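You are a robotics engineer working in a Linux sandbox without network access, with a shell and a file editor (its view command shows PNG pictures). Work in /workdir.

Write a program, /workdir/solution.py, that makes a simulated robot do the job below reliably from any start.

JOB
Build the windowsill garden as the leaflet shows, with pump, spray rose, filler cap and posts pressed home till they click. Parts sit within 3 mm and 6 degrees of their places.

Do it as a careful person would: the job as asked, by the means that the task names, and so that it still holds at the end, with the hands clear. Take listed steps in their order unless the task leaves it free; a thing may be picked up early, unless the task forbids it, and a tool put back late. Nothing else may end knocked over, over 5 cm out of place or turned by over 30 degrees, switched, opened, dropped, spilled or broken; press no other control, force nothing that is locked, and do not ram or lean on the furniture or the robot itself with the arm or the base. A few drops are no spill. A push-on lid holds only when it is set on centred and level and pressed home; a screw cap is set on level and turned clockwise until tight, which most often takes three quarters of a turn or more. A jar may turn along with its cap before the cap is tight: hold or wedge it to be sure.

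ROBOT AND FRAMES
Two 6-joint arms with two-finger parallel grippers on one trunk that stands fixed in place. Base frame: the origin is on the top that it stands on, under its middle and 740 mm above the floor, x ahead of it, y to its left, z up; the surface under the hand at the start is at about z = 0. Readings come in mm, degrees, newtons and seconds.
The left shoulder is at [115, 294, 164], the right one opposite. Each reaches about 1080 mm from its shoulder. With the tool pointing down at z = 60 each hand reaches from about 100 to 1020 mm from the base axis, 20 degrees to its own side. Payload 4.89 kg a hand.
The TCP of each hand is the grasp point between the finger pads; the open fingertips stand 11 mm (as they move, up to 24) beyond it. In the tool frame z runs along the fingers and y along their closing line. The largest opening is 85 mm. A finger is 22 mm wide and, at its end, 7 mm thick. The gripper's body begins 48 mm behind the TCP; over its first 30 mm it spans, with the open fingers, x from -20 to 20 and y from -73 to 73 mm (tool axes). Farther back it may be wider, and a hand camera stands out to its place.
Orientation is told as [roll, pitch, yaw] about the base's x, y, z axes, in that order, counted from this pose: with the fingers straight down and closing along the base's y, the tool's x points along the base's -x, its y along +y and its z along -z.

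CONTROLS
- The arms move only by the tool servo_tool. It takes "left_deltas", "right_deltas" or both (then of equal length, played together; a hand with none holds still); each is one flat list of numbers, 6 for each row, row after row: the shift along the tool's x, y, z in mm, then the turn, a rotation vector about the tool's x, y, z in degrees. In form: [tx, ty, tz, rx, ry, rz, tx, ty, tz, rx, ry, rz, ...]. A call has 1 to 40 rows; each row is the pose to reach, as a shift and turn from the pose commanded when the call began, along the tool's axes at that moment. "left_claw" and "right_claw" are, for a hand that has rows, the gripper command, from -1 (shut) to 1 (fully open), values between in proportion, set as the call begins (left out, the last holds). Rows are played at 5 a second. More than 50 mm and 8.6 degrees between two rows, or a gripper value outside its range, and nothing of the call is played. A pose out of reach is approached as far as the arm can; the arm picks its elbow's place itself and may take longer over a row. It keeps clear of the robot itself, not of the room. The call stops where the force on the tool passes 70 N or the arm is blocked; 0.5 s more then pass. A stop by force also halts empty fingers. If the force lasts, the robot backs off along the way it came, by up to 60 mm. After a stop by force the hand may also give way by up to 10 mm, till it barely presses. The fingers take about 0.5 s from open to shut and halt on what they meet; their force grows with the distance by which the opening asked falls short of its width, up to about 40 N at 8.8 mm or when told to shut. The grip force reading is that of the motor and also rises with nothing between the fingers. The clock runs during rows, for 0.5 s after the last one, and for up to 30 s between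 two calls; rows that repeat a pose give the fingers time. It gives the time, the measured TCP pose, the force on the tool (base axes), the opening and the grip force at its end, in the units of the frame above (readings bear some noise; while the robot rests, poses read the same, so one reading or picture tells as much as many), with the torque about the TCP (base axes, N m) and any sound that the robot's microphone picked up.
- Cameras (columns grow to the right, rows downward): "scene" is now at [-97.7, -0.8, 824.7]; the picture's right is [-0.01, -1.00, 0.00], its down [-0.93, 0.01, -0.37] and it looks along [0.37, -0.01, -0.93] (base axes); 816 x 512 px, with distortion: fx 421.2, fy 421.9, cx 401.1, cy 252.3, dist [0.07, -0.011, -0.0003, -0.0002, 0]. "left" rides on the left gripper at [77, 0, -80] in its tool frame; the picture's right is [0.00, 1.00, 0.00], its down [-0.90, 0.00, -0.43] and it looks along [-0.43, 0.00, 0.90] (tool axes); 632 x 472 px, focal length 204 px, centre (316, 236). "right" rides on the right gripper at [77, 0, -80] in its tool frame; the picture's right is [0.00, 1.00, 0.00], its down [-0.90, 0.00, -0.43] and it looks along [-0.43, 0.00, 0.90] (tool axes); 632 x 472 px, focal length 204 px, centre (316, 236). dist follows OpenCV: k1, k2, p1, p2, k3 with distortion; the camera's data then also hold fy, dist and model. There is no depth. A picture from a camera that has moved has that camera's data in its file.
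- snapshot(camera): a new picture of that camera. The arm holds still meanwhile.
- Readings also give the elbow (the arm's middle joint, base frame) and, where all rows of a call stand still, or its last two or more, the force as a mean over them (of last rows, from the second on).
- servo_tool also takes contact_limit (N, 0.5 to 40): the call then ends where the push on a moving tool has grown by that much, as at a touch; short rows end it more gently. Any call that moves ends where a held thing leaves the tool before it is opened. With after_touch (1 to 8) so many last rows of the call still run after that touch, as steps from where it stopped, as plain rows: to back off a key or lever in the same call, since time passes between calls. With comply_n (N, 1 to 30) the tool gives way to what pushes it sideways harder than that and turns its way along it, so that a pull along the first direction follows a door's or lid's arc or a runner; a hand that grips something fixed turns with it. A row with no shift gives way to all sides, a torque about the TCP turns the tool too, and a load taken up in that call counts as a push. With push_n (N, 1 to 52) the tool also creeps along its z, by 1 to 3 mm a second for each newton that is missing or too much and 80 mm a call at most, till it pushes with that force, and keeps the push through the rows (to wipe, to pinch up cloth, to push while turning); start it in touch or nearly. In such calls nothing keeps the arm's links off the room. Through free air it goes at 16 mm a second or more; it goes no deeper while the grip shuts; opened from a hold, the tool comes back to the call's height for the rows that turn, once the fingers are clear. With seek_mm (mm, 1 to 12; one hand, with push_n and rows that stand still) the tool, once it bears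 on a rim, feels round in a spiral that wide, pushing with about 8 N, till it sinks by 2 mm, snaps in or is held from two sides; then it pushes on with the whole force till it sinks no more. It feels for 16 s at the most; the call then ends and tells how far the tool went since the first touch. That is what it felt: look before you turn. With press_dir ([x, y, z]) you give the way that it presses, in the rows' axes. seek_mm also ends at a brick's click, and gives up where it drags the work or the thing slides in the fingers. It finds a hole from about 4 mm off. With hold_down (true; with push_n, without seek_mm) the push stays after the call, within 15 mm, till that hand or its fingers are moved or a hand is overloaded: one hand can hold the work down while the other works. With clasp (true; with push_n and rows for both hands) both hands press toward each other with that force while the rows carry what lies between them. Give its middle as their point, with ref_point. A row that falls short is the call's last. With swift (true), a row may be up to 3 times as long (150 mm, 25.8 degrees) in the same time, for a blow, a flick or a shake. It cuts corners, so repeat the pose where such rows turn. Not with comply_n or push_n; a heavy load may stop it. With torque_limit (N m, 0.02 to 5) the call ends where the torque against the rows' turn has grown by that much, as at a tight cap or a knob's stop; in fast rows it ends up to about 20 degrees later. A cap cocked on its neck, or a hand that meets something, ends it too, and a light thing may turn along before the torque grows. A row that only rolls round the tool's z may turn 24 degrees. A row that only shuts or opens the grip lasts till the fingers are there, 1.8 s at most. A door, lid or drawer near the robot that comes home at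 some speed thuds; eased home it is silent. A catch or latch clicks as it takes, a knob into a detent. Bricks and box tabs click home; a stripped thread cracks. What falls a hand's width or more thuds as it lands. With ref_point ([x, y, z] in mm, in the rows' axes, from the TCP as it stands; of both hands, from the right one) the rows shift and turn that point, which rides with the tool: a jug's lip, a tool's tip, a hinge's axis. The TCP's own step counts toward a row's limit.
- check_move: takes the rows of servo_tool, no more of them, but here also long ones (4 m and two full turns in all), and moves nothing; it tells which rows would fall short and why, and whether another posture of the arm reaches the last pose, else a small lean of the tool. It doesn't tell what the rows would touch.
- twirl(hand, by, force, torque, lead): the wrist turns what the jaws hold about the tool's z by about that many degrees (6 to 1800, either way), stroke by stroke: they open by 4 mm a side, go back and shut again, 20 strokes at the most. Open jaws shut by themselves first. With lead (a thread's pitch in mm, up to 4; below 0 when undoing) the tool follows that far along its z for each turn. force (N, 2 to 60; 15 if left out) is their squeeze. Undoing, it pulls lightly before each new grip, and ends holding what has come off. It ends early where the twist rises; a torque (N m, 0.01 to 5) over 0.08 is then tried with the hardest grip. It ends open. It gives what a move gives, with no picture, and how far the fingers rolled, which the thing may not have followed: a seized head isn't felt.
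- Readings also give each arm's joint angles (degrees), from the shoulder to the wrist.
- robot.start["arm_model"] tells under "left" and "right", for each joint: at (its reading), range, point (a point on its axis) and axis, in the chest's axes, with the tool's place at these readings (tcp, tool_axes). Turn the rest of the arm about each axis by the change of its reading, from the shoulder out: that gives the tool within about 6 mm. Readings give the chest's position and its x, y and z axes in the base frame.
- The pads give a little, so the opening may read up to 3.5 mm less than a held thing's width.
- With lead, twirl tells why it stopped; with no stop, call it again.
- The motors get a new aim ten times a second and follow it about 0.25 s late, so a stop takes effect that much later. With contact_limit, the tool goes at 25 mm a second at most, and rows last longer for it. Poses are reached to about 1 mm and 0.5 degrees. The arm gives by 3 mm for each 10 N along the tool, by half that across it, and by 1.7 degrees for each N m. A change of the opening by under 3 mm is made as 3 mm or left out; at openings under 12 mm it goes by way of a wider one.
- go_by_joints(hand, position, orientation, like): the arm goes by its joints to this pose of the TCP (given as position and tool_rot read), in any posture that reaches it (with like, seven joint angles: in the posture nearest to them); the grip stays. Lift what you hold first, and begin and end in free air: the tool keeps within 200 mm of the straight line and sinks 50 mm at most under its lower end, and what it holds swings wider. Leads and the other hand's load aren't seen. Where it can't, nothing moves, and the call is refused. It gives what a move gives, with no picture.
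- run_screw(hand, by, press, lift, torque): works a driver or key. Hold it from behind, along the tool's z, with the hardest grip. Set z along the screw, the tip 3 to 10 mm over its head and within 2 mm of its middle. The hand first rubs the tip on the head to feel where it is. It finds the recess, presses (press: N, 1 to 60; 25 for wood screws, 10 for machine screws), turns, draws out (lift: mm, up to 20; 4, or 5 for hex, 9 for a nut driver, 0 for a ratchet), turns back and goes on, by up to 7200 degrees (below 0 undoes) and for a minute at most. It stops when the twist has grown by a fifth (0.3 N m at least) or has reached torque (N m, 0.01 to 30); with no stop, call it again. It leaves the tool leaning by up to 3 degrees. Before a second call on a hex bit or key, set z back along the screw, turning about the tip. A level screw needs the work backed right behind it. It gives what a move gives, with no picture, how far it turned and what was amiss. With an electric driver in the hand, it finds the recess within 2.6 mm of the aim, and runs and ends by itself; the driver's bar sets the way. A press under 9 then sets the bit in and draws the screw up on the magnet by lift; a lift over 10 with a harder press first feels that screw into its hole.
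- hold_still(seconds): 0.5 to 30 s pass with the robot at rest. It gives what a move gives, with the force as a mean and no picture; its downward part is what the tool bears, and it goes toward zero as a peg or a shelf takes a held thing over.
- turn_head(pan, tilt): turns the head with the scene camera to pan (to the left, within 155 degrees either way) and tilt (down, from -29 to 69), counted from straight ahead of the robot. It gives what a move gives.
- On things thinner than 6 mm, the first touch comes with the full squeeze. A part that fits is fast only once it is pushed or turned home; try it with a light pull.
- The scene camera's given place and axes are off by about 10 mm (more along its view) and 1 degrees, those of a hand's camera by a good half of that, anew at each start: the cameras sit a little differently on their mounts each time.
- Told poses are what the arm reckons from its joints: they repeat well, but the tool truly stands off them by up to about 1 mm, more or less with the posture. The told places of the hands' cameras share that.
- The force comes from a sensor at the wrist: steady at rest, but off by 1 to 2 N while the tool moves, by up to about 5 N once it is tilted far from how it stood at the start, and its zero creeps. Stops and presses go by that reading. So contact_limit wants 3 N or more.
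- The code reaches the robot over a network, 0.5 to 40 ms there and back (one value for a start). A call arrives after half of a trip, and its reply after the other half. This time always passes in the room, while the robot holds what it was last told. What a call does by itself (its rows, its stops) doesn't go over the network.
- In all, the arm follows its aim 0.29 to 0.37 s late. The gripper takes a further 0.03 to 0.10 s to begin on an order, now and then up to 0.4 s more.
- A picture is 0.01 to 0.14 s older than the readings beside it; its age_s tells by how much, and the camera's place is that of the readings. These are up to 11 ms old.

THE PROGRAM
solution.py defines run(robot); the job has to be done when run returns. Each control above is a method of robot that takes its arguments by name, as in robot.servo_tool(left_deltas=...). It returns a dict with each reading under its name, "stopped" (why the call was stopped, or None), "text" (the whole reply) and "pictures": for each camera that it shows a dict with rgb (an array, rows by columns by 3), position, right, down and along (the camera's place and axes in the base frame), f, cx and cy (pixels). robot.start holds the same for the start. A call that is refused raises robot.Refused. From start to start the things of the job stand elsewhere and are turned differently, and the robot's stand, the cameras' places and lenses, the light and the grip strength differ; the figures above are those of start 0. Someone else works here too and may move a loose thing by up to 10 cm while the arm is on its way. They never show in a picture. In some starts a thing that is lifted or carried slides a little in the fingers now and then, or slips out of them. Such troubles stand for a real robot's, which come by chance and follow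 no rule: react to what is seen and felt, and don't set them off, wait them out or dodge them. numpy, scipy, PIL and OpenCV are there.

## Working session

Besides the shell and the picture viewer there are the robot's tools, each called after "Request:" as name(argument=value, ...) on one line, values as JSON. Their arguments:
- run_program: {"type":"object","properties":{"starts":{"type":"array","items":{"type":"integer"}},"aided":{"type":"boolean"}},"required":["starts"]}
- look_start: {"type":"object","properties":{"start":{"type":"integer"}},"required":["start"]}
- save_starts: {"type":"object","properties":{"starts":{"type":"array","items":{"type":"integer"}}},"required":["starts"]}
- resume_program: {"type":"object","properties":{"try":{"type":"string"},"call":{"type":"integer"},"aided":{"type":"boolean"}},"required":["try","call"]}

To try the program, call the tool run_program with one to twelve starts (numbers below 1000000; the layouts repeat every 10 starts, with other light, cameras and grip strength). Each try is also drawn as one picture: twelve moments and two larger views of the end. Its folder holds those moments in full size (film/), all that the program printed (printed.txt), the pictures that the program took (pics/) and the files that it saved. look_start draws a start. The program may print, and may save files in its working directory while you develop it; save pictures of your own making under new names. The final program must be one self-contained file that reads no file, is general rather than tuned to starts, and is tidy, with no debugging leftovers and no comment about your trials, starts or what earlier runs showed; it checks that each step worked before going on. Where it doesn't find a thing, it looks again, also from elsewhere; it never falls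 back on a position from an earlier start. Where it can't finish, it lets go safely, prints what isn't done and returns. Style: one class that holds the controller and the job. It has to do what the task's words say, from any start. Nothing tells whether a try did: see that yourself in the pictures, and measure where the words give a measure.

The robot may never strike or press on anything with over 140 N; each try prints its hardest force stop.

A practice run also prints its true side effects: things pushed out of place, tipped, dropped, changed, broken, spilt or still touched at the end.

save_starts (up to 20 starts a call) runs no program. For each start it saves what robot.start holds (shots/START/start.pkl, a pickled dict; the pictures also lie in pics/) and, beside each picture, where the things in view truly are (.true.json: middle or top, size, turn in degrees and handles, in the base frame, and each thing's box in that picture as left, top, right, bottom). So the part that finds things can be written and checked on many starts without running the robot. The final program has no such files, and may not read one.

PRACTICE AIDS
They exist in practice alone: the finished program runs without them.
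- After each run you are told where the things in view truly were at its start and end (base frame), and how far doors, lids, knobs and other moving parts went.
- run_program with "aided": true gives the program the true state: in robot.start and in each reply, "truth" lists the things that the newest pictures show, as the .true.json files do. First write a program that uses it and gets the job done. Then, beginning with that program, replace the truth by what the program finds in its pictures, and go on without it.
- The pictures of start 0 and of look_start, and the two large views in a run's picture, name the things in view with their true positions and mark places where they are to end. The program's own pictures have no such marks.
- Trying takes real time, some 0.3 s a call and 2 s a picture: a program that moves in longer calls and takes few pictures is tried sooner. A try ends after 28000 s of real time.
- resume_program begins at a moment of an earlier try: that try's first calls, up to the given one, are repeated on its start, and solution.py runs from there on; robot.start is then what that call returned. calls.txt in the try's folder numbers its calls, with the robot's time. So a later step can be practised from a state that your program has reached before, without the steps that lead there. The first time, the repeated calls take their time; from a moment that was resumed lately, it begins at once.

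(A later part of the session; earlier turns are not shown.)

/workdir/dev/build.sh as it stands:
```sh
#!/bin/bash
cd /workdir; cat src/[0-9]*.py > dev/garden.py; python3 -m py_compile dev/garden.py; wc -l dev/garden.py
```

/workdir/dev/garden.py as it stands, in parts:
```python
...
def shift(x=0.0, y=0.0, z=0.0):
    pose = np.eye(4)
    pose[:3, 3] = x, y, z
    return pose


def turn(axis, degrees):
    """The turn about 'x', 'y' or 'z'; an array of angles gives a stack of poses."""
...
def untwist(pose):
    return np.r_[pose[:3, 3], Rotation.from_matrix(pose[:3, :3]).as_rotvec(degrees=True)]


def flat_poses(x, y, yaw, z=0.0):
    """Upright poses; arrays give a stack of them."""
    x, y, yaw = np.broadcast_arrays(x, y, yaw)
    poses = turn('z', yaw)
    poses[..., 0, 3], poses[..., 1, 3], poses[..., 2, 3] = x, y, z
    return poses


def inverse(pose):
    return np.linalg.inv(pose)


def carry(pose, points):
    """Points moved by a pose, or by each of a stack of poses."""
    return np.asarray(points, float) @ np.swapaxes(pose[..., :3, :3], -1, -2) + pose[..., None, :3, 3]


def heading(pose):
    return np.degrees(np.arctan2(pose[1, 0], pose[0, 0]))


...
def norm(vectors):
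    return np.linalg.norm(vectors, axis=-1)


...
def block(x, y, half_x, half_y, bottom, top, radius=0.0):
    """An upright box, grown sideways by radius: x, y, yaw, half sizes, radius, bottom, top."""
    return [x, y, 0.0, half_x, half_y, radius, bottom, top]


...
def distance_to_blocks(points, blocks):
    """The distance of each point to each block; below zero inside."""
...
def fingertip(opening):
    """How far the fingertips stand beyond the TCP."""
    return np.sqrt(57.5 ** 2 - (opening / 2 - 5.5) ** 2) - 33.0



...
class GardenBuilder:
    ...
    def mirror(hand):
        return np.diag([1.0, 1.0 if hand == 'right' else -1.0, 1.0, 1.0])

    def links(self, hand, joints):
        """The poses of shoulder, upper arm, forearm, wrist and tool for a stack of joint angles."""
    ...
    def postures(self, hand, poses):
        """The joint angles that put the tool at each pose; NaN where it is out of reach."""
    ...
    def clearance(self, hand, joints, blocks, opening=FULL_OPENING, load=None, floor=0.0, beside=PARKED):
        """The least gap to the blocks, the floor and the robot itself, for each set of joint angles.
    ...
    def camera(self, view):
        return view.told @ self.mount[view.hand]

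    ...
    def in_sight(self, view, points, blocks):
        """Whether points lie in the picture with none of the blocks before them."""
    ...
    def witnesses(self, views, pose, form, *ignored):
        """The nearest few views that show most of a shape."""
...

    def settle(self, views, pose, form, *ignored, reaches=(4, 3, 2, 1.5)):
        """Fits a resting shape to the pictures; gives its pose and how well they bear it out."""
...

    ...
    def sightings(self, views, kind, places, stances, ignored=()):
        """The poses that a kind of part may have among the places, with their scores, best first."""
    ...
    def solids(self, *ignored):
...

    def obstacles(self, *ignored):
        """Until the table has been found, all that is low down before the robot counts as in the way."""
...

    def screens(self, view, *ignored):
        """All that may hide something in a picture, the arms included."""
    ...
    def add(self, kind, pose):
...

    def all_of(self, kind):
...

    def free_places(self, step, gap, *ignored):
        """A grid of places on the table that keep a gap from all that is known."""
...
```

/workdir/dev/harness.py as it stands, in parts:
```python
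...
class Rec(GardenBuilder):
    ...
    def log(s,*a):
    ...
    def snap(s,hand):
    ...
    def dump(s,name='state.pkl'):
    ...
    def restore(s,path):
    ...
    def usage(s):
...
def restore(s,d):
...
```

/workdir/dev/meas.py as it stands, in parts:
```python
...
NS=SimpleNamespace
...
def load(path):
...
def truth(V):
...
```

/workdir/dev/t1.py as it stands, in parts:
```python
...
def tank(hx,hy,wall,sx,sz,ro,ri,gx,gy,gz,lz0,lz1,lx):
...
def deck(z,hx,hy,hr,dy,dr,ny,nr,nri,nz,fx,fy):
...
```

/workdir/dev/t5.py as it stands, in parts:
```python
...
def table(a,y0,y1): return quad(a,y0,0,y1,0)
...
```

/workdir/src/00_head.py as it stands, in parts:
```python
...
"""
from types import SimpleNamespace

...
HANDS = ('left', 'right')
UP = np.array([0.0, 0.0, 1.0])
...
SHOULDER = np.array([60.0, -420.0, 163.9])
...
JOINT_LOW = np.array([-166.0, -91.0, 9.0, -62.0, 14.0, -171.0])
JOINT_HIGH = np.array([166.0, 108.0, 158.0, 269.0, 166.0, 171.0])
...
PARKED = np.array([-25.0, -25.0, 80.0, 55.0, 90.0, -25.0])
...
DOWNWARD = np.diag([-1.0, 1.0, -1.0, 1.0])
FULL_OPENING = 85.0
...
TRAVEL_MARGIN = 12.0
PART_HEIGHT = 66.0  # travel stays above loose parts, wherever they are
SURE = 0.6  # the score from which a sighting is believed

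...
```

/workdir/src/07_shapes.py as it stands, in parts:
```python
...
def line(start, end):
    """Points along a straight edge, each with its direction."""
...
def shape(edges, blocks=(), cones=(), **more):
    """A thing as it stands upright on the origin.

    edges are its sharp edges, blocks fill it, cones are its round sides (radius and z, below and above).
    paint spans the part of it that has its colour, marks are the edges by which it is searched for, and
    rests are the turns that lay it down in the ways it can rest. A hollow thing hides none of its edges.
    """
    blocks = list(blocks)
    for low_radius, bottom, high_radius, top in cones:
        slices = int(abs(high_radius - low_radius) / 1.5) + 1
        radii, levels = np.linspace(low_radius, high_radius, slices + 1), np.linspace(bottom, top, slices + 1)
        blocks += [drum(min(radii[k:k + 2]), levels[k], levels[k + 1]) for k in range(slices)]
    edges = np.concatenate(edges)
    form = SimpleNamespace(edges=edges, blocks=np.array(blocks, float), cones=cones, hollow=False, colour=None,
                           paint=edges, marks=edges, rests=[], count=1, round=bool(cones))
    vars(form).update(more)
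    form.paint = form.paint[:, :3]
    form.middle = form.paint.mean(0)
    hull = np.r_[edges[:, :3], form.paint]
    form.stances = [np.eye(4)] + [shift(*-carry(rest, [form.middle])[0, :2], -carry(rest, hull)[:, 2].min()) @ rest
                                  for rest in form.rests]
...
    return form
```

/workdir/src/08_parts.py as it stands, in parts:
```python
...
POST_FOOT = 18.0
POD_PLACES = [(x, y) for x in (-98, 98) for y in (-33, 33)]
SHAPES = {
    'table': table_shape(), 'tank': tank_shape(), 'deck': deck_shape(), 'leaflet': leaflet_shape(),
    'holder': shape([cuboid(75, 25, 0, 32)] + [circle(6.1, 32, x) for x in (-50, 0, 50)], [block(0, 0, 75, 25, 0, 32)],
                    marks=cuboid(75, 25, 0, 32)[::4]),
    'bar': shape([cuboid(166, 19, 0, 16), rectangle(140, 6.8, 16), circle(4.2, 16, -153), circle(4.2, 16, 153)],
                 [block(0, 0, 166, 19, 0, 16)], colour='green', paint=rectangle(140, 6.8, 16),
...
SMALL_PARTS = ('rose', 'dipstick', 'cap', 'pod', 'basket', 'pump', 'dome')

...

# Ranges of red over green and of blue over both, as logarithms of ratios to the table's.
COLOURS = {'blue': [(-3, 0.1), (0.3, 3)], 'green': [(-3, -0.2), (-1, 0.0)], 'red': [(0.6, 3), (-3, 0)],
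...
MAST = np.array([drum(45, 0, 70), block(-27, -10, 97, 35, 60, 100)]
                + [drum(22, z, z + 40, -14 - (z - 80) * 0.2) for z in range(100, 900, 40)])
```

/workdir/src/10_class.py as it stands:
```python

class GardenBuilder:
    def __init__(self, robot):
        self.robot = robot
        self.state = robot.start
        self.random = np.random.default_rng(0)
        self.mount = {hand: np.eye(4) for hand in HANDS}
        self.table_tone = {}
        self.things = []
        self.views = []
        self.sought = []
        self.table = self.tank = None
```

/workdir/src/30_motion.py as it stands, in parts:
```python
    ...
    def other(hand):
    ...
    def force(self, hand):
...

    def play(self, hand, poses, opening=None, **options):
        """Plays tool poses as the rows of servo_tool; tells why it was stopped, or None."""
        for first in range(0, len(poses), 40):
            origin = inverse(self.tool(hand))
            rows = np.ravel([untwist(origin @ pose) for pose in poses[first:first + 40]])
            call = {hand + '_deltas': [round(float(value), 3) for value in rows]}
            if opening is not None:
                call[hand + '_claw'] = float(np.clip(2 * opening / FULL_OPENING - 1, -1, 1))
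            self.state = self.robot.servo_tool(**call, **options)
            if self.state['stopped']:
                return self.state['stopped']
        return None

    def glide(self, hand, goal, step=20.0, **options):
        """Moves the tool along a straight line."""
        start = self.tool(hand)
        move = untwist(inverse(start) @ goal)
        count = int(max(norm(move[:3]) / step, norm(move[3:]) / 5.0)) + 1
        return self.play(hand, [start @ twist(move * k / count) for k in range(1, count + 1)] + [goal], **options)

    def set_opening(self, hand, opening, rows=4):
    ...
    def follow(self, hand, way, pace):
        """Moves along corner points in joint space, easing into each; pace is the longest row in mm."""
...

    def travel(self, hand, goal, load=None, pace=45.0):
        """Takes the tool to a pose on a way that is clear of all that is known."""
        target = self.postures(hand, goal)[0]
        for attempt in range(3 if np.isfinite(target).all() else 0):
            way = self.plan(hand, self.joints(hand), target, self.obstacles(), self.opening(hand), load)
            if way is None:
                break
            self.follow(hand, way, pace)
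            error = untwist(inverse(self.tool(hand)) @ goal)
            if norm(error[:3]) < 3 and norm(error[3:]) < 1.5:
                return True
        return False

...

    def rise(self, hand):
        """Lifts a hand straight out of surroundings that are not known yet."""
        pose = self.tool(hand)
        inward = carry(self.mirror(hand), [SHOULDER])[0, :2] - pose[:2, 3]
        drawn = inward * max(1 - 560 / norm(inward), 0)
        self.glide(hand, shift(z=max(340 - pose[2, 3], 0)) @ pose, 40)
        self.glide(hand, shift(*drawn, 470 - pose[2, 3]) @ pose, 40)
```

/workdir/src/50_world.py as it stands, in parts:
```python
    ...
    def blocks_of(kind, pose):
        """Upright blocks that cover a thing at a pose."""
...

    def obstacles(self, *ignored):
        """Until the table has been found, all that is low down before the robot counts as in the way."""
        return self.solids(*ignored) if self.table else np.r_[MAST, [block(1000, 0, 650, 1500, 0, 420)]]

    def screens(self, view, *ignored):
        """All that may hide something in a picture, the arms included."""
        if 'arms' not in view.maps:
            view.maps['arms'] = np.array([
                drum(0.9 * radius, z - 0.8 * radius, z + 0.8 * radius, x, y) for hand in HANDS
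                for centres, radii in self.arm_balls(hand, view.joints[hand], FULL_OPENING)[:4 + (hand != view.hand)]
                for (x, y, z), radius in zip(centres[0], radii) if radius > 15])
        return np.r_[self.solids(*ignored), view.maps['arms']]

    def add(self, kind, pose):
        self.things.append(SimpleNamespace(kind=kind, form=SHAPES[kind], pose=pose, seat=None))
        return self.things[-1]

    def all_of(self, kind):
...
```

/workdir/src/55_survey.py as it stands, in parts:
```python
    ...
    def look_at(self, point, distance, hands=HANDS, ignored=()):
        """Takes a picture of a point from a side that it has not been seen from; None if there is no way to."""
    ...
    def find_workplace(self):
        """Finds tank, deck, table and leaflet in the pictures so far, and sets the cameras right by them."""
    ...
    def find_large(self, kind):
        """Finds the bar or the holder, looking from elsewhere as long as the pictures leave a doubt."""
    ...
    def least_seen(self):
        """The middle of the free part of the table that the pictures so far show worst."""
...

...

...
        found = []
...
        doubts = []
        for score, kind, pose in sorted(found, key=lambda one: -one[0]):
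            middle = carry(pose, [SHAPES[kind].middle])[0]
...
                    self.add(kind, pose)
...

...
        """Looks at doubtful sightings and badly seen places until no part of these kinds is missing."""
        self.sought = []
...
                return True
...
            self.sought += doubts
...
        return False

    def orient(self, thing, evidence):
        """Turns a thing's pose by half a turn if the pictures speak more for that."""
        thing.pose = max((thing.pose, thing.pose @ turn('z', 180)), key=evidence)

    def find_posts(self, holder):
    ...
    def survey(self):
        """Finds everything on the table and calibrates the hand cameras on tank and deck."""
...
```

```bash
cd /workdir && python3 - <<'E'
p='/workdir/src/55_survey.py'; s=open(p).read()
a=s.index("    def find_small("); b=s.index("    def orient(")
s=s[:a]+'''    def missing(self, kind):
        return len(self.all_of(kind)) < SHAPES[kind].count

    def find_small(self, places, kinds, fallen):
        """Adds the missing parts that a close picture surely shows, and gives the places of doubtful sightings."""
        found = []
        for kind in filter(self.missing, kinds):
            stances = SHAPES[kind].stances if fallen else SHAPES[kind].stances[kind == 'pump':][:1]
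            found += [(score, kind, pose) for score, pose in self.sightings(self.views, kind, places, stances)]
        doubts = []
        for score, kind, pose in sorted(found, key=lambda one: -one[0]):
            middle = carry(pose, [SHAPES[kind].middle])[0]
            taken = distance_to_blocks(middle, self.solids()).min() < 8 or any(norm(middle - other) < 25 for other in doubts)
            if self.missing(kind) and score > 0.35 and not taken:
                nearest = self.witnesses(self.views, pose, SHAPES[kind])[:1]
                if score > SURE and any(norm(self.camera(view)[:3, 3] - middle) < CLOSE for view in nearest):
                    self.add(kind, pose)
                elif len(doubts) < sum(SHAPES[kind].count - len(self.all_of(kind)) for kind in kinds):
                    doubts.append(middle)
        return doubts

    def hunt(self, kinds, fallen=False, rounds=12):
        """Looks at doubtful sightings and badly seen places until no part of these kinds is missing."""
        self.sought = []
        for _ in range(rounds):
            doubts = self.find_small(self.free_places(5, 6), kinds, fallen)
            if not any(map(self.missing, kinds)):
                return True
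            doubts = [point for point in doubts if sum(norm(point - other) < 30 for other in self.sought) < 3]
            known = len(self.views)
            for point in sorted(doubts, key=lambda place: place[1]):
                if not any(norm(self.camera(view)[:3, 3] - point) < CLOSE - 30
                           and self.in_sight(view, point[None], self.screens(view))[0] for view in self.views[known:]):
                    self.look_at(point, 230)
            self.sought += doubts
            if not doubts:
                self.look_at(self.least_seen(), 330)
        return False

'''+s[b:]
open(p,'w').write(s)
p='/workdir/src/00_head.py'; s=open(p).read()
s+="CLOSE = 370.0  # the range within which a picture tells the small parts apart\n"; open(p,'w').write(s)

p='/workdir/src/07_shapes.py'; s=open(p).read()
s=s.replace('''    return form
''','''    sides = [line(turn('z', angle)[:3, :3] @ [cone[0], 0, cone[1]], turn('z', angle)[:3, :3] @ [cone[2], 0, cone[3]])[:, :3]
             for cone in cones for angle in (0, 120, 240)]
    hull, form.skin = np.concatenate([hull] + sides), hull[:1]
    while len(form.skin) < 48:
        form.skin = np.r_[form.skin, hull[None, norm(hull[:, None] - form.skin).min(1).argmax()]]
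    return form
''')
open(p,'w').write(s)

p='/workdir/src/08_parts.py'; s=open(p).read()
s=s.replace("# Ranges of red",'''# How each part is taken: its width there, the middle of the grip (x, z), how far the fingertips reach
# past that, and the part's axis along which the fingers close (None for a round part).
GRIPS = {'pump': [(44, 0, 17, 7, 0), (32, 0, 17, 7, 1)], 'rose': [(28, 0, 19.5, 9, None)],
         'deck': [(12, 0, 24, 9, 1)], 'cap': [(31, 0, 11, 6, None)], 'dipstick': [(21, 0, 62, 3.5, None)],
         'basket': [(48.5, 0, 40, 3.5, None)], 'pod': [(33, 0, 50, 4, None)], 'dome': [(55, 0, 32, 10, None)],
         'post': [(13.8, 0, 120, 14, None)], 'bar': [(38, x, 9, 6, 1) for x in (0, -35, 35)]}
SYMMETRY = {'pump': 180, 'bar': 180, 'deck': 360}

# Ranges of red''')
open(p,'w').write(s)
E
cat > src/60_grasp.py <<'E'

    # ------------------------------------------------------------------ choosing grasps

    @staticmethod
    def grasps(thing):
        """The ways to take a thing as it rests: its pose in the hand, the width, and the tool poses that give both."""
        pose, found = thing.pose, []
        for width, x, z, depth, axis in GRIPS[thing.kind]:
            if axis is not None and abs(pose[2, axis]) > 0.3:
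                continue
            middle = carry(pose, [[x, 0, z]])[0]
            standing = axis is None and abs(pose[2, 2]) > 0.8
            closing = pose[:3, axis] if axis is not None else pose[:3, 1] if standing else np.cross(UP, pose[:3, 2])
            for flip in (0,) if standing else (0, 180):
                yaw = np.degrees(np.arctan2(closing[1], closing[0])) - 90 + flip
                for pitch in (0, 15, -15, 30, -30, 42, -42, 52, -52, 62, -62):
                    sunk = depth * np.cos(np.radians(pitch)) + 11 * abs(np.sin(np.radians(pitch))) + 2.5 - middle[2]
                    if sunk > depth + 3:
                        continue
                    tool = (shift(*middle + max(sunk, 0) * UP) @ turn('z', yaw) @ turn('y', pitch) @ DOWNWARD
                            @ shift(z=depth - fingertip(width)))
                    held = inverse(tool) @ pose
                    if axis is None:
                        held = held @ turn('z', np.degrees(np.arctan2(-held[1, 0], held[1, 1])))
                    spins = np.arange(0, 360, 15) if standing else np.zeros(1)
                    found.append(SimpleNamespace(held=held, width=width, cost=abs(x) / 15 + max(sunk, 0) / 4,
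                                                 tools=shift(*middle) @ turn('z', spins) @ shift(*-middle) @ tool))
        return found

    def effort(self, hand, tools, opening, blocks, beside):
        """How awkward each tool pose is to come down to; infinite where that can't be done."""
        costs = np.full(len(tools), np.inf)
        tilts = np.degrees(np.arccos(np.clip(-tools[:, 2, 2], -1, 1)))
        joints = [self.postures(hand, shift(z=height) @ tools) for height in (0, 30, 60, HOVER)]
        kept = np.flatnonzero(np.isfinite(joints).all((0, 2)) & (tilts < 66))
        gaps = np.full(len(tools), np.inf)
        for level, margin in zip(joints, (1.0, 2.0, 3.0, 5.0)):
            if len(kept):
                gap = self.clearance(hand, level[kept], blocks, opening, floor=-20.0, beside=beside)
                gaps[kept] = np.minimum(gaps[kept], gap)
                kept = kept[gap > margin]
        if len(kept):
            room = np.minimum(joints[0] - JOINT_LOW, JOINT_HIGH - joints[0])[kept].min(1)
            low = self.clearance(hand, joints[0][kept], MAST, opening, beside=beside) < 1.0
            costs[kept] = np.where(low, np.inf, tilts[kept] / 12 + 16 / (gaps[kept] + 1) + 10 / (room + 4)
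                                   + np.abs(joints[0][kept, 5]) / 300)
        return costs

    def spots(self, thing):
        """Free places near the tank where a thing can be set down for a new grip."""
        size = norm(thing.form.skin[:, :2]).max()
        places = self.free_places(40, size + 30, thing)
        blocks = self.solids(thing)
        room = distance_to_blocks(places + 20 * UP, blocks).min(1) - size
        headroom = distance_to_blocks(places + 130 * UP, blocks).min(1)
        reach = np.min([np.abs(norm(places - carry(self.mirror(hand), [SHOULDER])[0] * [1, 1, 0]) - 520)
                        for hand in HANDS], 0)
        rim = (np.array([625, 476]) - np.abs(carry(inverse(self.table.pose), places)[:, :2])).min(1) - size
        cost = (norm(places - self.tank.pose[:3, 3]) / 150 + reach / 150 + 200 / room + 200 / np.maximum(headroom, 1)
                + 100 / np.maximum(rim, 1) + 3 * (norm(places - thing.pose[:3, 3]) < 60))
        chosen = []
        for place in places[cost.argsort()]:
            if len(chosen) < 5 and all(norm(place - other) > 100 for other in chosen):
                chosen.append(place)
        return chosen

    def choose(self, thing, seat, hands=HANDS):
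        """The best way to bring a thing to its seat, or else to a spot from which that can be done; None if none."""
        blocks = self.obstacles(thing)
        yaws = np.arange(0, 360, SYMMETRY.get(thing.kind, 15))
        stance = thing.form.stances[thing.pose[2, 2] < -0.8]
        spots = np.array([flat_poses(*place[:2], yaw) @ stance for place in self.spots(thing) for yaw in range(0, 360, 30)])
        best = None
        for beside in PARKINGS:
            for grasp in self.grasps(thing):
                for hand in hands:
                    tilt = np.degrees(np.arccos(-grasp.tools[0, 2, 2]))
                    if best and grasp.cost + tilt / 12 > best.cost:
                        continue
                    picks = grasp.cost + self.effort(hand, grasp.tools, grasp.width + PLAY, blocks, beside)
                    for seated, ends, extra in ((True, seat @ turn('z', yaws), 0), (False, spots, 7)):
                        if len(ends) and picks.min() + extra < (best.cost if best else np.inf):
                            if seated and -grasp.held[2, 2] < np.cos(np.radians(SEAT_TILT.get(thing.kind, 2))):
                                continue
                            puts = extra + self.effort(hand, ends @ inverse(grasp.held), grasp.width + RELEASE, blocks, beside)
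                            if picks.min() + puts.min() < (best.cost if best else np.inf):
                                best = SimpleNamespace(cost=picks.min() + puts.min(), hand=hand, beside=beside,
                                                       tool=grasp.tools[picks.argmin()], held=grasp.held,
                                                       width=grasp.width, end=ends[puts.argmin()], seated=seated)
            if best and best.cost < 14:
                break
        return best
E
python3 - <<'E'
p='/workdir/src/00_head.py'; s=open(p).read()
s=s.replace("DOWNWARD =","PARKINGS = [PARKED + [turned, 0, 0, 0, 0, 0] for turned in (0, -50, 50)]\nDOWNWARD =")
s+="HOVER = 95.0  # how far above a grasp the hand comes to look\nPLAY, RELEASE = 14.0, 8.0  # how much wider than a part the fingers open to take it and to let it go\n"; open(p,'w').write(s)
p='/workdir/src/08_parts.py'; s=open(p).read()
s=s.replace("SYMMETRY =","SEAT_TILT = {'post': 65, 'dipstick': 65, 'deck': 35, 'bar': 35}\nSYMMETRY ="); open(p,'w').write(s)
E
dev/build.sh; cd dev; cat > mkworld.py <<'E'
from meas import *
import harness
for s in map(int,sys.argv[1:]):
    g,V=load(f'/workdir/runs/008_start{s}/views.pkl'); g.views=V; assert g.find_workplace(); g.look_at=lambda *a,**k:print('LOOK'); g.find_posts(g.find_large('holder')); g.find_large('bar')
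    g.orient(g.tank,lambda p:p[:2,0]@g.table.pose[:2,0]); deck=g.all_of('deck')[0]
    T=truth(V)
    g.orient(deck,lambda p:np.cos(np.radians(heading(p)-[t for t in T if 'deck' in t['name']][0]['yaw'])))
    for t in T:
        k=t['name'].split()[-1]
        if k in('basket','pod','dome','dipstick') and all(norm(o.pose[:2,3]-t['centre'][:2])>20 for o in g.all_of(k)): g.add(k,flat_poses(*t['centre'][:2],0))
    G.CLOSE=2000
    for k in ('rose','cap','pump'): g.find_small(g.free_places(5,6),[k],False)
    print(s,[k for k in SHAPES if len(g.all_of(k))!=SHAPES[k].count])
    g.robot.n=0; harness.Rec.dump(g,f'world{s}.pkl')
E
export OMP_NUM_THREADS=1; python3 mkworld.py 0 1 2 3 4 > o1 2>&1 & python3 mkworld.py 5 6 7 8 9 > o2 2>&1; wait; cat o1 o2
```

```text
1185 dev/garden.py
0 []
1 []
2 []
3 []
4 []
5 []
6 []
7 []
8 []
9 []
```

```bash
cd /workdir && cat >> src/08_parts.py <<'E'

# The leaflet's steps: the part, what it is seated on, and its place in the tank's frame.
DECK_TOP = 73.0
STEPS = ([('pump', 'tank', (0, 0, 3)), ('rose', 'pump', (0, 0, 31)), ('deck', 'tank', (0, 0, DECK_TOP - 12)),
          ('cap', 'deck', (0, 44, DECK_TOP)), ('dipstick', 'deck', (0, -44, DECK_TOP - 56))]
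         + [(kind, host, (x, y, DECK_TOP + z)) for kind, host, z in
            (('basket', 'deck', -33.7), ('pod', 'basket', -31.7), ('dome', 'basket', 0)) for x, y in POD_PLACES]
         + [('post', 'tank', (x, 0, 50 - POST_FOOT)) for x in (-153, 153)] + [('bar', 'tank', (0, 0, 190 - POST_FOOT))])
E
dev/build.sh; cd dev; cat > t10.py <<'E'
from meas import *
import harness,time
def world(s):
    d=pickle.load(open(f'world{s}.pkl','rb')); g=GardenBuilder(NS(start=d['state'])); harness.restore(g,d); return g
if __name__=='__main__':
  for s in map(int,sys.argv[1:]):
    g=world(s); out=[]; t0=time.time()
    for kind,host,P in STEPS:
        seat=g.tank.pose@shift(*P)
        for k in range(4):
            L=sorted([t for t in g.all_of(kind) if t.seat is None],key=lambda t:norm(t.pose[:2,3]-[60,0])); c=None
            for t in L:
                c=g.choose(t,seat)
                if c: break
                out.append(f'NONE-{kind}{t.pose[:2,3].round()}')
            if not c: L[0].pose=seat; L[0].seat=seat; break
            tl=np.degrees(np.arccos(-c.tool[2,2]))
            out.append(f"{kind[:3]}{'' if c.seated else '>'}{c.hand[0].upper()}{c.cost:.0f}"+(f't{tl:.0f}' if tl>1 else '')+('' if c.beside[0]==PARKED[0] else f'p{c.beside[0]:.0f}'))
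            t.pose=c.end
            if c.seated: t.seat=seat; break
    print(s,*out,f'{time.time()-t0:.0f}s',flush=True)
E
export OMP_NUM_THREADS=1; python3 t10.py 0 1 2 3 4 > o1 2>&1 & python3 t10.py 5 6 7 8 9 > o2 2>&1; wait; cat o1 o2
```

```text
1193 dev/garden.py
Traceback (most recent call last):
  File "/workdir/dev/t10.py", line 13, in <module>
    c=g.choose(t,seat)
  File "/workdir/dev/garden.py", line 1172, in choose
    stance = thing.form.stances[thing.pose[2, 2] < -0.8]
             ~~~~~~~~~~~~~~~~~~^^^^^^^^^^^^^^^^^^^^^^^^^
TypeError: list indices must be integers or slices, not numpy.bool
Traceback (most recent call last):
  File "/workdir/dev/t10.py", line 13, in <module>
    c=g.choose(t,seat)
  File "/workdir/dev/garden.py", line 1172, in choose
    stance = thing.form.stances[thing.pose[2, 2] < -0.8]
             ~~~~~~~~~~~~~~~~~~^^^^^^^^^^^^^^^^^^^^^^^^^
TypeError: list indices must be integers or slices, not numpy.bool
```

```bash
cd /workdir && sed -i 's/stances\[thing.pose\[2, 2\] < -0.8\]/stances[1 if thing.pose[2, 2] < -0.8 else 0]/' src/60_grasp.py && dev/build.sh; cd dev; export OMP_NUM_THREADS=1; python3 t10.py 0 1 2 3 4 > o1 2>&1 & python3 t10.py 5 6 7 8 9 > o2 2>&1; wait; cat o1 o2
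```

```text
1193 dev/garden.py
0 pum>L17t30 pumL3 rosR2 decR2 capL4 dipR5 basL6 basL4 basL4 basL4 pod>L11t15 podL5 podR5 podR5 podL5 domR3 domL4 domL2 dom>R11t15 domL2 posR2 posR2 barR2 5s
1 NONE-pump[ 799. -210.] rosR2 decR2 capR4 dipL5 basR4 basL4 basR4 bas>R11t15 basL4 podR5 pod>L15t42 podL5 pod>R13t30 podL4 pod>R16t42 podL4 domL2 domR2 domL2 domL2 posR2 posL1 barR11t15 6s
2 pum>L17t62 pumL2 rosL2 decR2 capL3 dipR5 bas>L11t15 basL4 basR4 basR4 basL4 podR5 podL5 podR5 podL5 dom>L11t15 domR2 domR3 domR4 domL2 posR2 posR2 barR5 5s
3 pum>L16t52 pumL2 ros>L11t15 rosL2 decR2 capR4 dipL5 basR4 basL4 basL4 bas>R15t42 basL4 podR4 podR5 pod>R10t15 podL4 pod>R13t30 podL4 domR3 domR2 domL2 domL2 posR2 posL1 barR5t15 8s
4 pum>L19t42 pumL3 ros>R11t15 rosR2 decR2 capL4 dipL6 basR4 basR4 basL4 basL4 pod>L11t15 podR5 podL5 podL5 podL5 domR2 dom>L11t15 domR3 dom>L11t15p-75 domL2 domL2 posR2 posR2 barL7t15p-75 6s
5 NONE-pump[765. 345.] rosL2 decR2 capL3 dipR7 basR4 basR4 basL4 basL4 podR5 podL5 podL5 pod>L11t15 podL4 domR2 domR2 domR2 domL2 posR2 posR2 barR2 5s
6 NONE-pump[221. 353.] rosL2 decR2 capL4 dipL6 basL7 basR4 basR4 basL4 podR5 podL5 podL5 podL5 domL3 dom>R14t15 domR3 dom>R13t15 domR2 domR2 posR2 posR2 barR2 4s
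7 NONE-pump[685. 125.] rosL2 decR2 capL3 dipR6 basR4 basR4 basL4 bas>R14t30 basL4 podR5 pod>R11t15 podL4 pod>L11t15 podL4 pod>L15t42 podL4 domR2 domR2 domL2 domL2 posL2 posL1 barR4 6s
8 NONE-pump[694. -73.] rosL2 decL2 capL3 dipR5 basR4 basR4 basL4 basL4 podL4 podL5 podL5 podL5 domR2 domR2 domR3 dom>L13t15p-75 domL2 posR2 posR2 barR4 4s
9 NONE-pump[826. -92.] rosR2 decL2 capL4 dipR5 basL4 basL4 basL4 bas>L14t30 basR4 podL4 pod>R13t30 podR4 pod>L11t15 podL4 pod>L17t52 podL4 domR3 domL2 dom>L12t15p-75 domR2 domL2 posL2 posL1 barL1 6s
```

```bash
cd /workdir && python3 - <<'E'
p='/workdir/src/60_grasp.py'; s=open(p).read()
a=s.index("    def choose(")
s=s[:a]+'''    def destinations(self, thing, seat):
        """Groups of poses that a thing may be put in, each pose with a cost: its seat, or steps toward that."""
        groups = [] if seat is None else [(True, seat @ turn('z', np.arange(0, 360, SYMMETRY.get(thing.kind, 15))), 0.0)]
        flats = np.array([flat_poses(*place[:2], yaw) for place in self.spots(thing) for yaw in range(0, 360, 30)])
        if thing.kind != 'post' and len(flats):
            groups.append((False, flats, 7.0))
        if thing.pose[2, 2] < 0.8 and len(flats):
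            # A lying thing is best stood up when its top points toward an arm.
            lying = thing.pose if thing.pose[2, 2] > -0.8 else thing.form.stances[1]
            ends = flats @ shift(*-carry(lying, [thing.form.middle])[0, :2]) @ lying
            toward = np.array([SHOULDER[0], 0]) + np.sign(ends[:, 1, 3:]) * [0, -SHOULDER[1]] - ends[:, :2, 3]
            groups.append((False, ends, 22 - 4 * (ends[:, :2, 2] * toward).sum(1) / norm(toward)))
        return groups

    def choose(self, thing, seat):
        """The best way to bring a thing to its seat or a step nearer to that; None if there is none."""
        blocks, groups = self.obstacles(thing), self.destinations(thing, seat)
        best = SimpleNamespace(cost=np.inf)
        for beside, grasp, hand in product(PARKINGS, self.grasps(thing), HANDS):
            tilt = np.degrees(np.arccos(-grasp.tools[0, 2, 2]))
            start = grasp.cost + 3 * (beside is not PARKINGS[0]) + 0.5 * (not self.parked(self.other(hand)))
            if start + tilt / 12 + 1 > best.cost:
                continue
            picks = start + self.effort(hand, grasp.tools, grasp.width + PLAY, blocks, beside)
            for seated, ends, extra in groups:
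                upright = -grasp.held[2, 2] > np.cos(np.radians(SEAT_TILT.get(thing.kind, 2)))
                if picks.min() + np.min(extra) + 1 < best.cost and (upright or not seated):
                    puts = extra + self.effort(hand, ends @ inverse(grasp.held), grasp.width + RELEASE, blocks, beside)
                    if picks.min() + puts.min() < best.cost:
                        best = SimpleNamespace(cost=picks.min() + puts.min(), hand=hand, beside=beside, seated=seated,
                                               tool=grasp.tools[picks.argmin()], held=grasp.held, width=grasp.width,
                                               end=ends[puts.argmin()])
        return best if np.isfinite(best.cost) else None
'''
open(p,'w').write(s)
p='/workdir/src/00_head.py'; s=open(p).read()
s=s.replace("from types import","from itertools import product\nfrom types import"); open(p,'w').write(s)
p='/workdir/src/08_parts.py'; s=open(p).read()
s=s.replace("SEAT_TILT = {'post': 65,","SEAT_TILT = {'dome': 16, 'post': 65,")
s=s.replace("SYMMETRY =","SQUEEZE = {'pod': 3.0, 'dome': 3.5, 'basket': 4.0}  # how far under its width a frail part is gripped\nENTRY = {'pump': 4, 'rose': 12, 'deck': 7, 'cap': 10, 'dipstick': 56, 'basket': 34, 'pod': 44, 'dome': 12, 'post': 18,\n         'bar': 16}  # how far each part goes in\nCLICKING = ('pump', 'rose', 'cap', 'post')\nSYMMETRY ="); open(p,'w').write(s)

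p='/workdir/src/10_class.py'; s=open(p).read()
s=s.replace("        self.views = []\n","        self.ghosts = []\n        self.carried = None\n        self.heard = ''\n        self.views = []\n"); open(p,'w').write(s)

p='/workdir/src/50_world.py'; s=open(p).read()
a=s.index("    def obstacles("); b=s.index("    def screens(")
s=s[:a]+'''    def obstacles(self, *ignored):
        """Lost things still count where they were; until the table is found, so does all low space ahead."""
        if self.table is None:
            return np.r_[MAST, [block(1000, 0, 650, 1500, 0, 420)]]
        return np.concatenate([self.solids(self.carried, *ignored)]
                              + [self.blocks_of(ghost.kind, ghost.pose) for ghost in self.ghosts])

'''+s[b:]
s=s.replace('''        return self.things[-1]
''','''        if not self.missing(kind):
            self.ghosts = [ghost for ghost in self.ghosts if ghost.kind != kind]
        return self.things[-1]

    def lose(self, thing):
        self.things = [other for other in self.things if other is not thing]
        self.ghosts.append(thing)
''')
open(p,'w').write(s)

p='/workdir/src/55_survey.py'; s=open(p).read()
s=s.replace('''            doubts = [point for point in doubts if sum(''','''            doubts = doubts or [carry(ghost.pose, [ghost.form.middle])[0] for ghost in self.ghosts if ghost.kind in kinds]
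            doubts = [point for point in doubts if sum(''')
open(p,'w').write(s)

p='/workdir/src/30_motion.py'; s=open(p).read()
a=s.index("    def play("); b=s.index("    def glide(")
s=s[:a]+'''    def play(self, hand, poses, opening=None, **options):
        """Plays tool poses as the rows of servo_tool; tells why it was stopped, or None."""
        for first in range(0, len(poses), 40):
            origin = inverse(self.tool(hand))
            rows = np.array([untwist(origin @ pose) for pose in poses[first:first + 40]])
            if norm(rows[0, :3]) > 50 or norm(rows[0, 3:]) > 8.5:
                return 'fell behind'
            call = {hand + '_deltas': [round(float(value), 3) for value in rows.ravel()]}
            if opening is not None:
                call[hand + '_claw'] = float(np.clip(2 * opening / FULL_OPENING - 1, -1, 1))
            self.state = self.robot.servo_tool(**call, **options)
            self.heard += self.state['text']
            if self.state['stopped']:
                return self.state['stopped']
        return None

'''+s[b:]
a=s.index("    def travel("); b=s.index("    def rise(")
s=s[:a]+'''    def travel(self, hand, goal, load=None):
        """Takes the tool to a pose on a way that is clear of all that is known."""
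        target = self.postures(hand, goal)[0]
        for _ in range(3 if np.isfinite(target).all() else 0):
            way = self.plan(hand, self.joints(hand), target, self.obstacles(), self.opening(hand), load)
            if way is None:
                break
            stopped = self.follow(hand, way, 45.0 if load is None else 35.0)
            error = untwist(inverse(self.tool(hand)) @ goal)
            if stopped and load is not None and stopped != 'fell behind':
                break
            if norm(error[:3]) < 3 and norm(error[3:]) < 1.5:
                return True
        return False

    def parked(self, hand, posture=PARKED):
        return np.abs(self.joints(hand) - posture).max() < 3

    def park(self, hand, posture=PARKED):
        return self.parked(hand, posture) or self.travel(hand, self.links(hand, posture)[-1][0])

'''+s[b:]
open(p,'w').write(s)
E
cat > src/70_handle.py <<'E'

    # ------------------------------------------------------------------ taking and placing

    def look(self, hand):
        """A picture for the work at hand; older ones are dropped, as things may have moved since."""
        self.views = self.views[-2:]
        return self.snap(hand)

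    def confirm(self, thing, views):
        """Fits a loose thing to fresh pictures, and counts it as lost if they don't show it."""
        pose, score = self.settle(views, thing.pose, thing.form, thing)
        if score < SURE - 0.1:
            self.lose(thing)
            return False
        thing.pose = pose
        return True

    def check_around(self, view, target):
        """Makes sure of the small parts near a place, and looks for those that have gone missing."""
        for thing in list(self.things):
            if (thing.kind in SMALL_PARTS and thing.seat is None and thing is not self.carried
                    and 1 < norm(thing.pose[:2, 3] - target[:2]) < 150 and self.witnesses([view], thing.pose, thing.form, thing)):
                self.confirm(thing, [view])
        if self.ghosts:
            places = self.free_places(5, 6)
            self.find_small(places[norm(places[:, :2] - target[:2]) < 220], SMALL_PARTS, False)

    def take(self, thing, plan):
        """Grips and lifts a thing; False if it is not where the plan has it, or doesn't come along."""
        hand, before, opening = plan.hand, thing.pose, plan.width + PLAY
        if not (self.park(self.other(hand), plan.beside) and self.travel(hand, shift(z=HOVER) @ plan.tool)):
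            return False
        self.set_opening(hand, opening, 2)
        self.views = []
        above = self.look(hand)
        self.check_around(above, thing.pose[:3, 3])
        if not self.confirm(thing, [above]):
            return False
        tool = thing.pose @ inverse(before) @ plan.tool
        if np.isinf(self.effort(hand, tool[None], opening, self.obstacles(thing), plan.beside)[0]):
            return False
        self.glide(hand, shift(z=HOVER - 10) @ tool)
        if self.glide(hand, tool, 10, contact_limit=5) or not self.confirm(thing, [above, self.look(hand)]):
            self.glide(hand, shift(z=HOVER) @ tool)
            return False
        tool = thing.pose @ inverse(before) @ plan.tool
        if norm(tool[:3, 3] - self.tool(hand)[:3, 3]) > 0.5:
            self.glide(hand, tool, 2)
        self.set_opening(hand, plan.width - SQUEEZE.get(thing.kind, 10), 5)
        self.carried = thing
        stopped = self.glide(hand, shift(z=12) @ tool, 4) or self.glide(hand, shift(z=HOVER) @ tool, 15)
        return not stopped and self.check_grip(thing, plan, self.look(hand))

    def check_grip(self, thing, plan, view):
        """Measures how a part sits in the fingers; False if it is not there."""
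        expected = view.tool @ plan.held
        pose, support = self.fit([view], expected, thing.form, (1.0, 1.0, 0.4, 0.5, 1.0, 0.5), (4, 2.5, 1.5), [thing], view.tool)
        plan.held = inverse(view.tool) @ pose
        thing.pose = pose
        return support > 0.35

    def register(self, view, host):
        """Fits the garden so far to a picture, so that it stands where this arm reckons it from here."""
        base = next((deck for deck in self.all_of('deck') if deck.seat is not None and host is not self.tank), self.tank)
        pose, support = self.fit([view], base.pose, base.form, (2, 2, 1, 0, 0, 1), (4, 2.5, 1.5), [base])
        change = pose @ inverse(base.pose)
        for thing in self.things:
            if thing.seat is not None:
                thing.pose = change @ thing.pose
        if host is not base:
            host.pose = self.fit([view], host.pose, host.form, (0.7, 0.7, 0, 0, 0, 0), (3, 1.5), [host])[0]
        return support > 0.4

    def carry_to(self, thing, plan):
        """Brings a held thing over the place it is to go."""
        load = np.c_[carry(plan.held, thing.form.skin), np.full(len(thing.form.skin), 2.0)]
        hovers = np.array([shift(z=height) @ plan.end @ inverse(plan.held) for height in range(25, 200, 5)])
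        joints = self.postures(plan.hand, hovers)
        hovers, joints = hovers[np.isfinite(joints).all(1)], joints[np.isfinite(joints).all(1)]
        if not len(hovers):
            return False
        gaps = self.clearance(plan.hand, joints, self.obstacles(), plan.width, load, PART_HEIGHT, plan.beside)
        return self.travel(plan.hand, hovers[np.minimum(gaps, TRAVEL_MARGIN + 2).argmax()], load)

    def let_go(self, thing, plan):
        hand = plan.hand
        thing.pose = self.tool(hand) @ plan.held
        self.set_opening(hand, plan.width + RELEASE, 4)
        self.carried = None
        self.glide(hand, shift(z=20) @ self.tool(hand), 7)
        self.glide(hand, shift(z=HOVER - 20) @ self.tool(hand))

    def set_down(self, thing, plan):
        """Sets a held thing on the table, for a new grip."""
        hand = plan.hand
        view = self.look(hand)
        self.check_around(view, plan.end[:3, 3])
        if not self.check_grip(thing, plan, view):
            return False
        tool = plan.end @ inverse(plan.held)
        self.glide(hand, shift(z=8) @ tool, 12)
        self.glide(hand, shift(z=-2) @ tool, 1.0, contact_limit=3)
        self.let_go(thing, plan)
        thing.pose = shift(*(thing.pose - plan.end)[:2, 3]) @ plan.end
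        return True

    def insert(self, thing, plan, host):
        """Lines a held part up with its seat and lowers it in; those that click are pressed home."""
        hand, seat = plan.hand, inverse(self.tank.pose) @ plan.end
        for height in (ENTRY[thing.kind] + 6, ENTRY[thing.kind] + 2.5):
            view = self.look(hand)
            if not (self.check_grip(thing, plan, view) and self.register(view, host)):
                return False
            end = host.pose @ inverse(host.seat) @ seat
            tool = end @ inverse(plan.held)
            self.glide(hand, shift(z=height) @ tool, 10)
        self.heard = ''
        self.glide(hand, shift(z=-3) @ tool, 2.0, contact_limit=5)
        left = (self.tool(hand) - tool)[2, 3]
        if thing.kind in CLICKING:
            for push in (10, 20, 35, 50):
                if 'click' not in self.heard:
                    self.play(hand, [self.tool(hand)] * 8, push_n=push)
        self.let_go(thing, plan)
        thing.seat = seat
        view = self.look(hand)
        thing.pose = end
        self.register(view, host)
        thing.pose, support = self.fit([view], thing.pose, thing.form, (2, 2, 2, 1, 1, 1), (4, 2.5, 1.5), [thing])
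        return True

    def install(self, kind, host_kind, place):
        """One step of the leaflet."""
        for _ in range(8):
            seat = self.tank.pose @ shift(*place)
            host = min(self.all_of(host_kind), key=lambda thing: norm(thing.pose[:3, 3] - seat[:3, 3]))
            if self.missing(kind) and kind in SMALL_PARTS:
                self.hunt([kind], True)
            loose = [thing for thing in self.all_of(kind) if thing.seat is None]
            options = [(plan, thing) for thing in loose for plan in [self.choose(thing, seat)] if plan]
            if not options:
                return False
            plan, thing = min(options, key=lambda option: option[0].cost)
            if not self.take(thing, plan):
                if self.carried:
                    return False
                continue
            if not self.carry_to(thing, plan):
                return False
            if plan.seated:
                return self.insert(thing, plan, host)
            if not self.set_down(thing, plan):
                return False
        return False
E
sed -i 's/        self.find_large(.bar.)$/        self.tank.seat = np.eye(4)\n&/' src/55_survey.py
dev/build.sh; cd dev; cat >> harness.py <<'E'
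def short(x):
    if isinstance(x,SimpleNamespace):
        if hasattr(x,'kind'): return f"<{x.kind} {x.pose[:3,3].round(1)}>"
        if hasattr(x,'rgb'): return f"v{getattr(x,'index','?')}"
        if hasattr(x,'held'): return f"[{x.hand} c{x.cost:.1f} {'seat' if x.seated else 'relay'} w{x.width} held{untwist(inverse(DOWNWARD)@x.held).round(1)} end{x.end[:3,3].round(0)}]"
        return 'ns'
    if isinstance(x,np.ndarray): return str(untwist(x).round(2)) if x.shape==(4,4) else (str(x.round(1)) if x.size<=6 else f'arr{x.shape}')
    if isinstance(x,(float,np.floating)): return f'{x:.2f}'
    if isinstance(x,(list,tuple)): return '('+' '.join(short(y) for y in x[:6])+')'
    return str(x)
def traced(name):
    f=getattr(GardenBuilder,name)
    def w(s,*a,**k):
        d=s.depth=getattr(s,'depth',0)+1; old=s.tag; s.tag=name if name!='look' else old
        r=f(s,*a,**k); s.depth=d-1; s.tag=old; s.log('  '*d+name,*[short(x) for x in a],'->',short(r)); return r
    setattr(Rec,name,w)
np.set_printoptions(suppress=True,linewidth=200)
for n in ('install take confirm check_grip register carry_to set_down insert hunt find_small look_at lose find_large find_workplace press wiggle verify recover relocate').split():
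    if hasattr(GardenBuilder,n): traced(n)
_fit=GardenBuilder.fit
def fit(s,views,pose,form,*a,**k):
    r=_fit(s,views,pose,form,*a,**k)
    if s.tag in('check_grip','register','insert','confirm','verify'):
        kind=[n for n in SHAPES if SHAPES[n] is form]; ax=a[3] if len(a)>3 else k.get('axes',np.eye(4))
        d=ax[:3,:3].T@(carry(r[0],[form.middle])[0]-carry(pose,[form.middle])[0]); rot=ax[:3,:3].T@untwist(r[0]@inverse(pose))[3:]
        s.log('  '*(s.depth+1)+'fit',*kind,short(views),'moved',d,rot,'sup',r[1])
    return r
Rec.fit=fit
_play=GardenBuilder.play
def play(s,hand,poses,opening=None,**o):
    r=_play(s,hand,poses,opening,**o); e=s.tool(hand)[:3,3]-poses[-1][:3,3]
    if r or o or opening is not None or norm(e)>1.5: s.log('  '*(getattr(s,'depth',0)+1)+'play',hand[0],len(poses),opening,o,'err',e,'F',s.force(hand),'gap',s.opening(hand),s.state[hand+'_gripper_force'],r or '',s.state.get('sound') or '')
    return r
Rec.play=play
def job(robot,first=0,last=99,resume=None,cls=Rec):
    g=cls(robot)
    if resume: g.restore(resume)
    else:
        ok=g.survey(); print('survey',ok,g.usage(),[k for k in SHAPES if g.missing(k)])
    for k,step in list(enumerate(STEPS))[first:last]:
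        g.dump(f'state{k}.pkl'); g.log('STEP',k,*step)
        if not g.install(*step): print('FAILED step',k,step); break
    g.dump(); print(g.usage())
E
cat > ../solution.py <<'E'
import sys; sys.path.insert(0,'/workdir/dev')
from harness import *
def run(robot): job(robot,0,3)
E
sed -i "s/            for t in L:/            for t in L:/" t10.py; export OMP_NUM_THREADS=1; python3 t10.py 1 5 6 | cut -c1-60 & python3 t10.py 7 8 9 | cut -c1-60; wait
```

```text
1377 dev/garden.py
1 pum>R20 pum>R16t30 pumR3 rosR2 decR2 capR4 dipR5 basR4 bas
5 pum>L21 pum>L17t30 pumR6p-75 rosL3 decR2 capR4 dipR7 basR4
6 pum>R26t15p25 pum>L17t30 pumL3 rosL3 decR2 capL4 dipL7 bas
7 pum>L20 pum>R20 pum>R20t30p25 pumL4 rosL3 decR2 capL4 dipR
8 pum>R21 pum>R17t52 pumL3 rosR2 decL3 capL4 dipR5 basR4 bas
9 pum>R23t15 pum>R19t30p25 pumL5 rosR2 decR2 capR4 dipR5 bas
```

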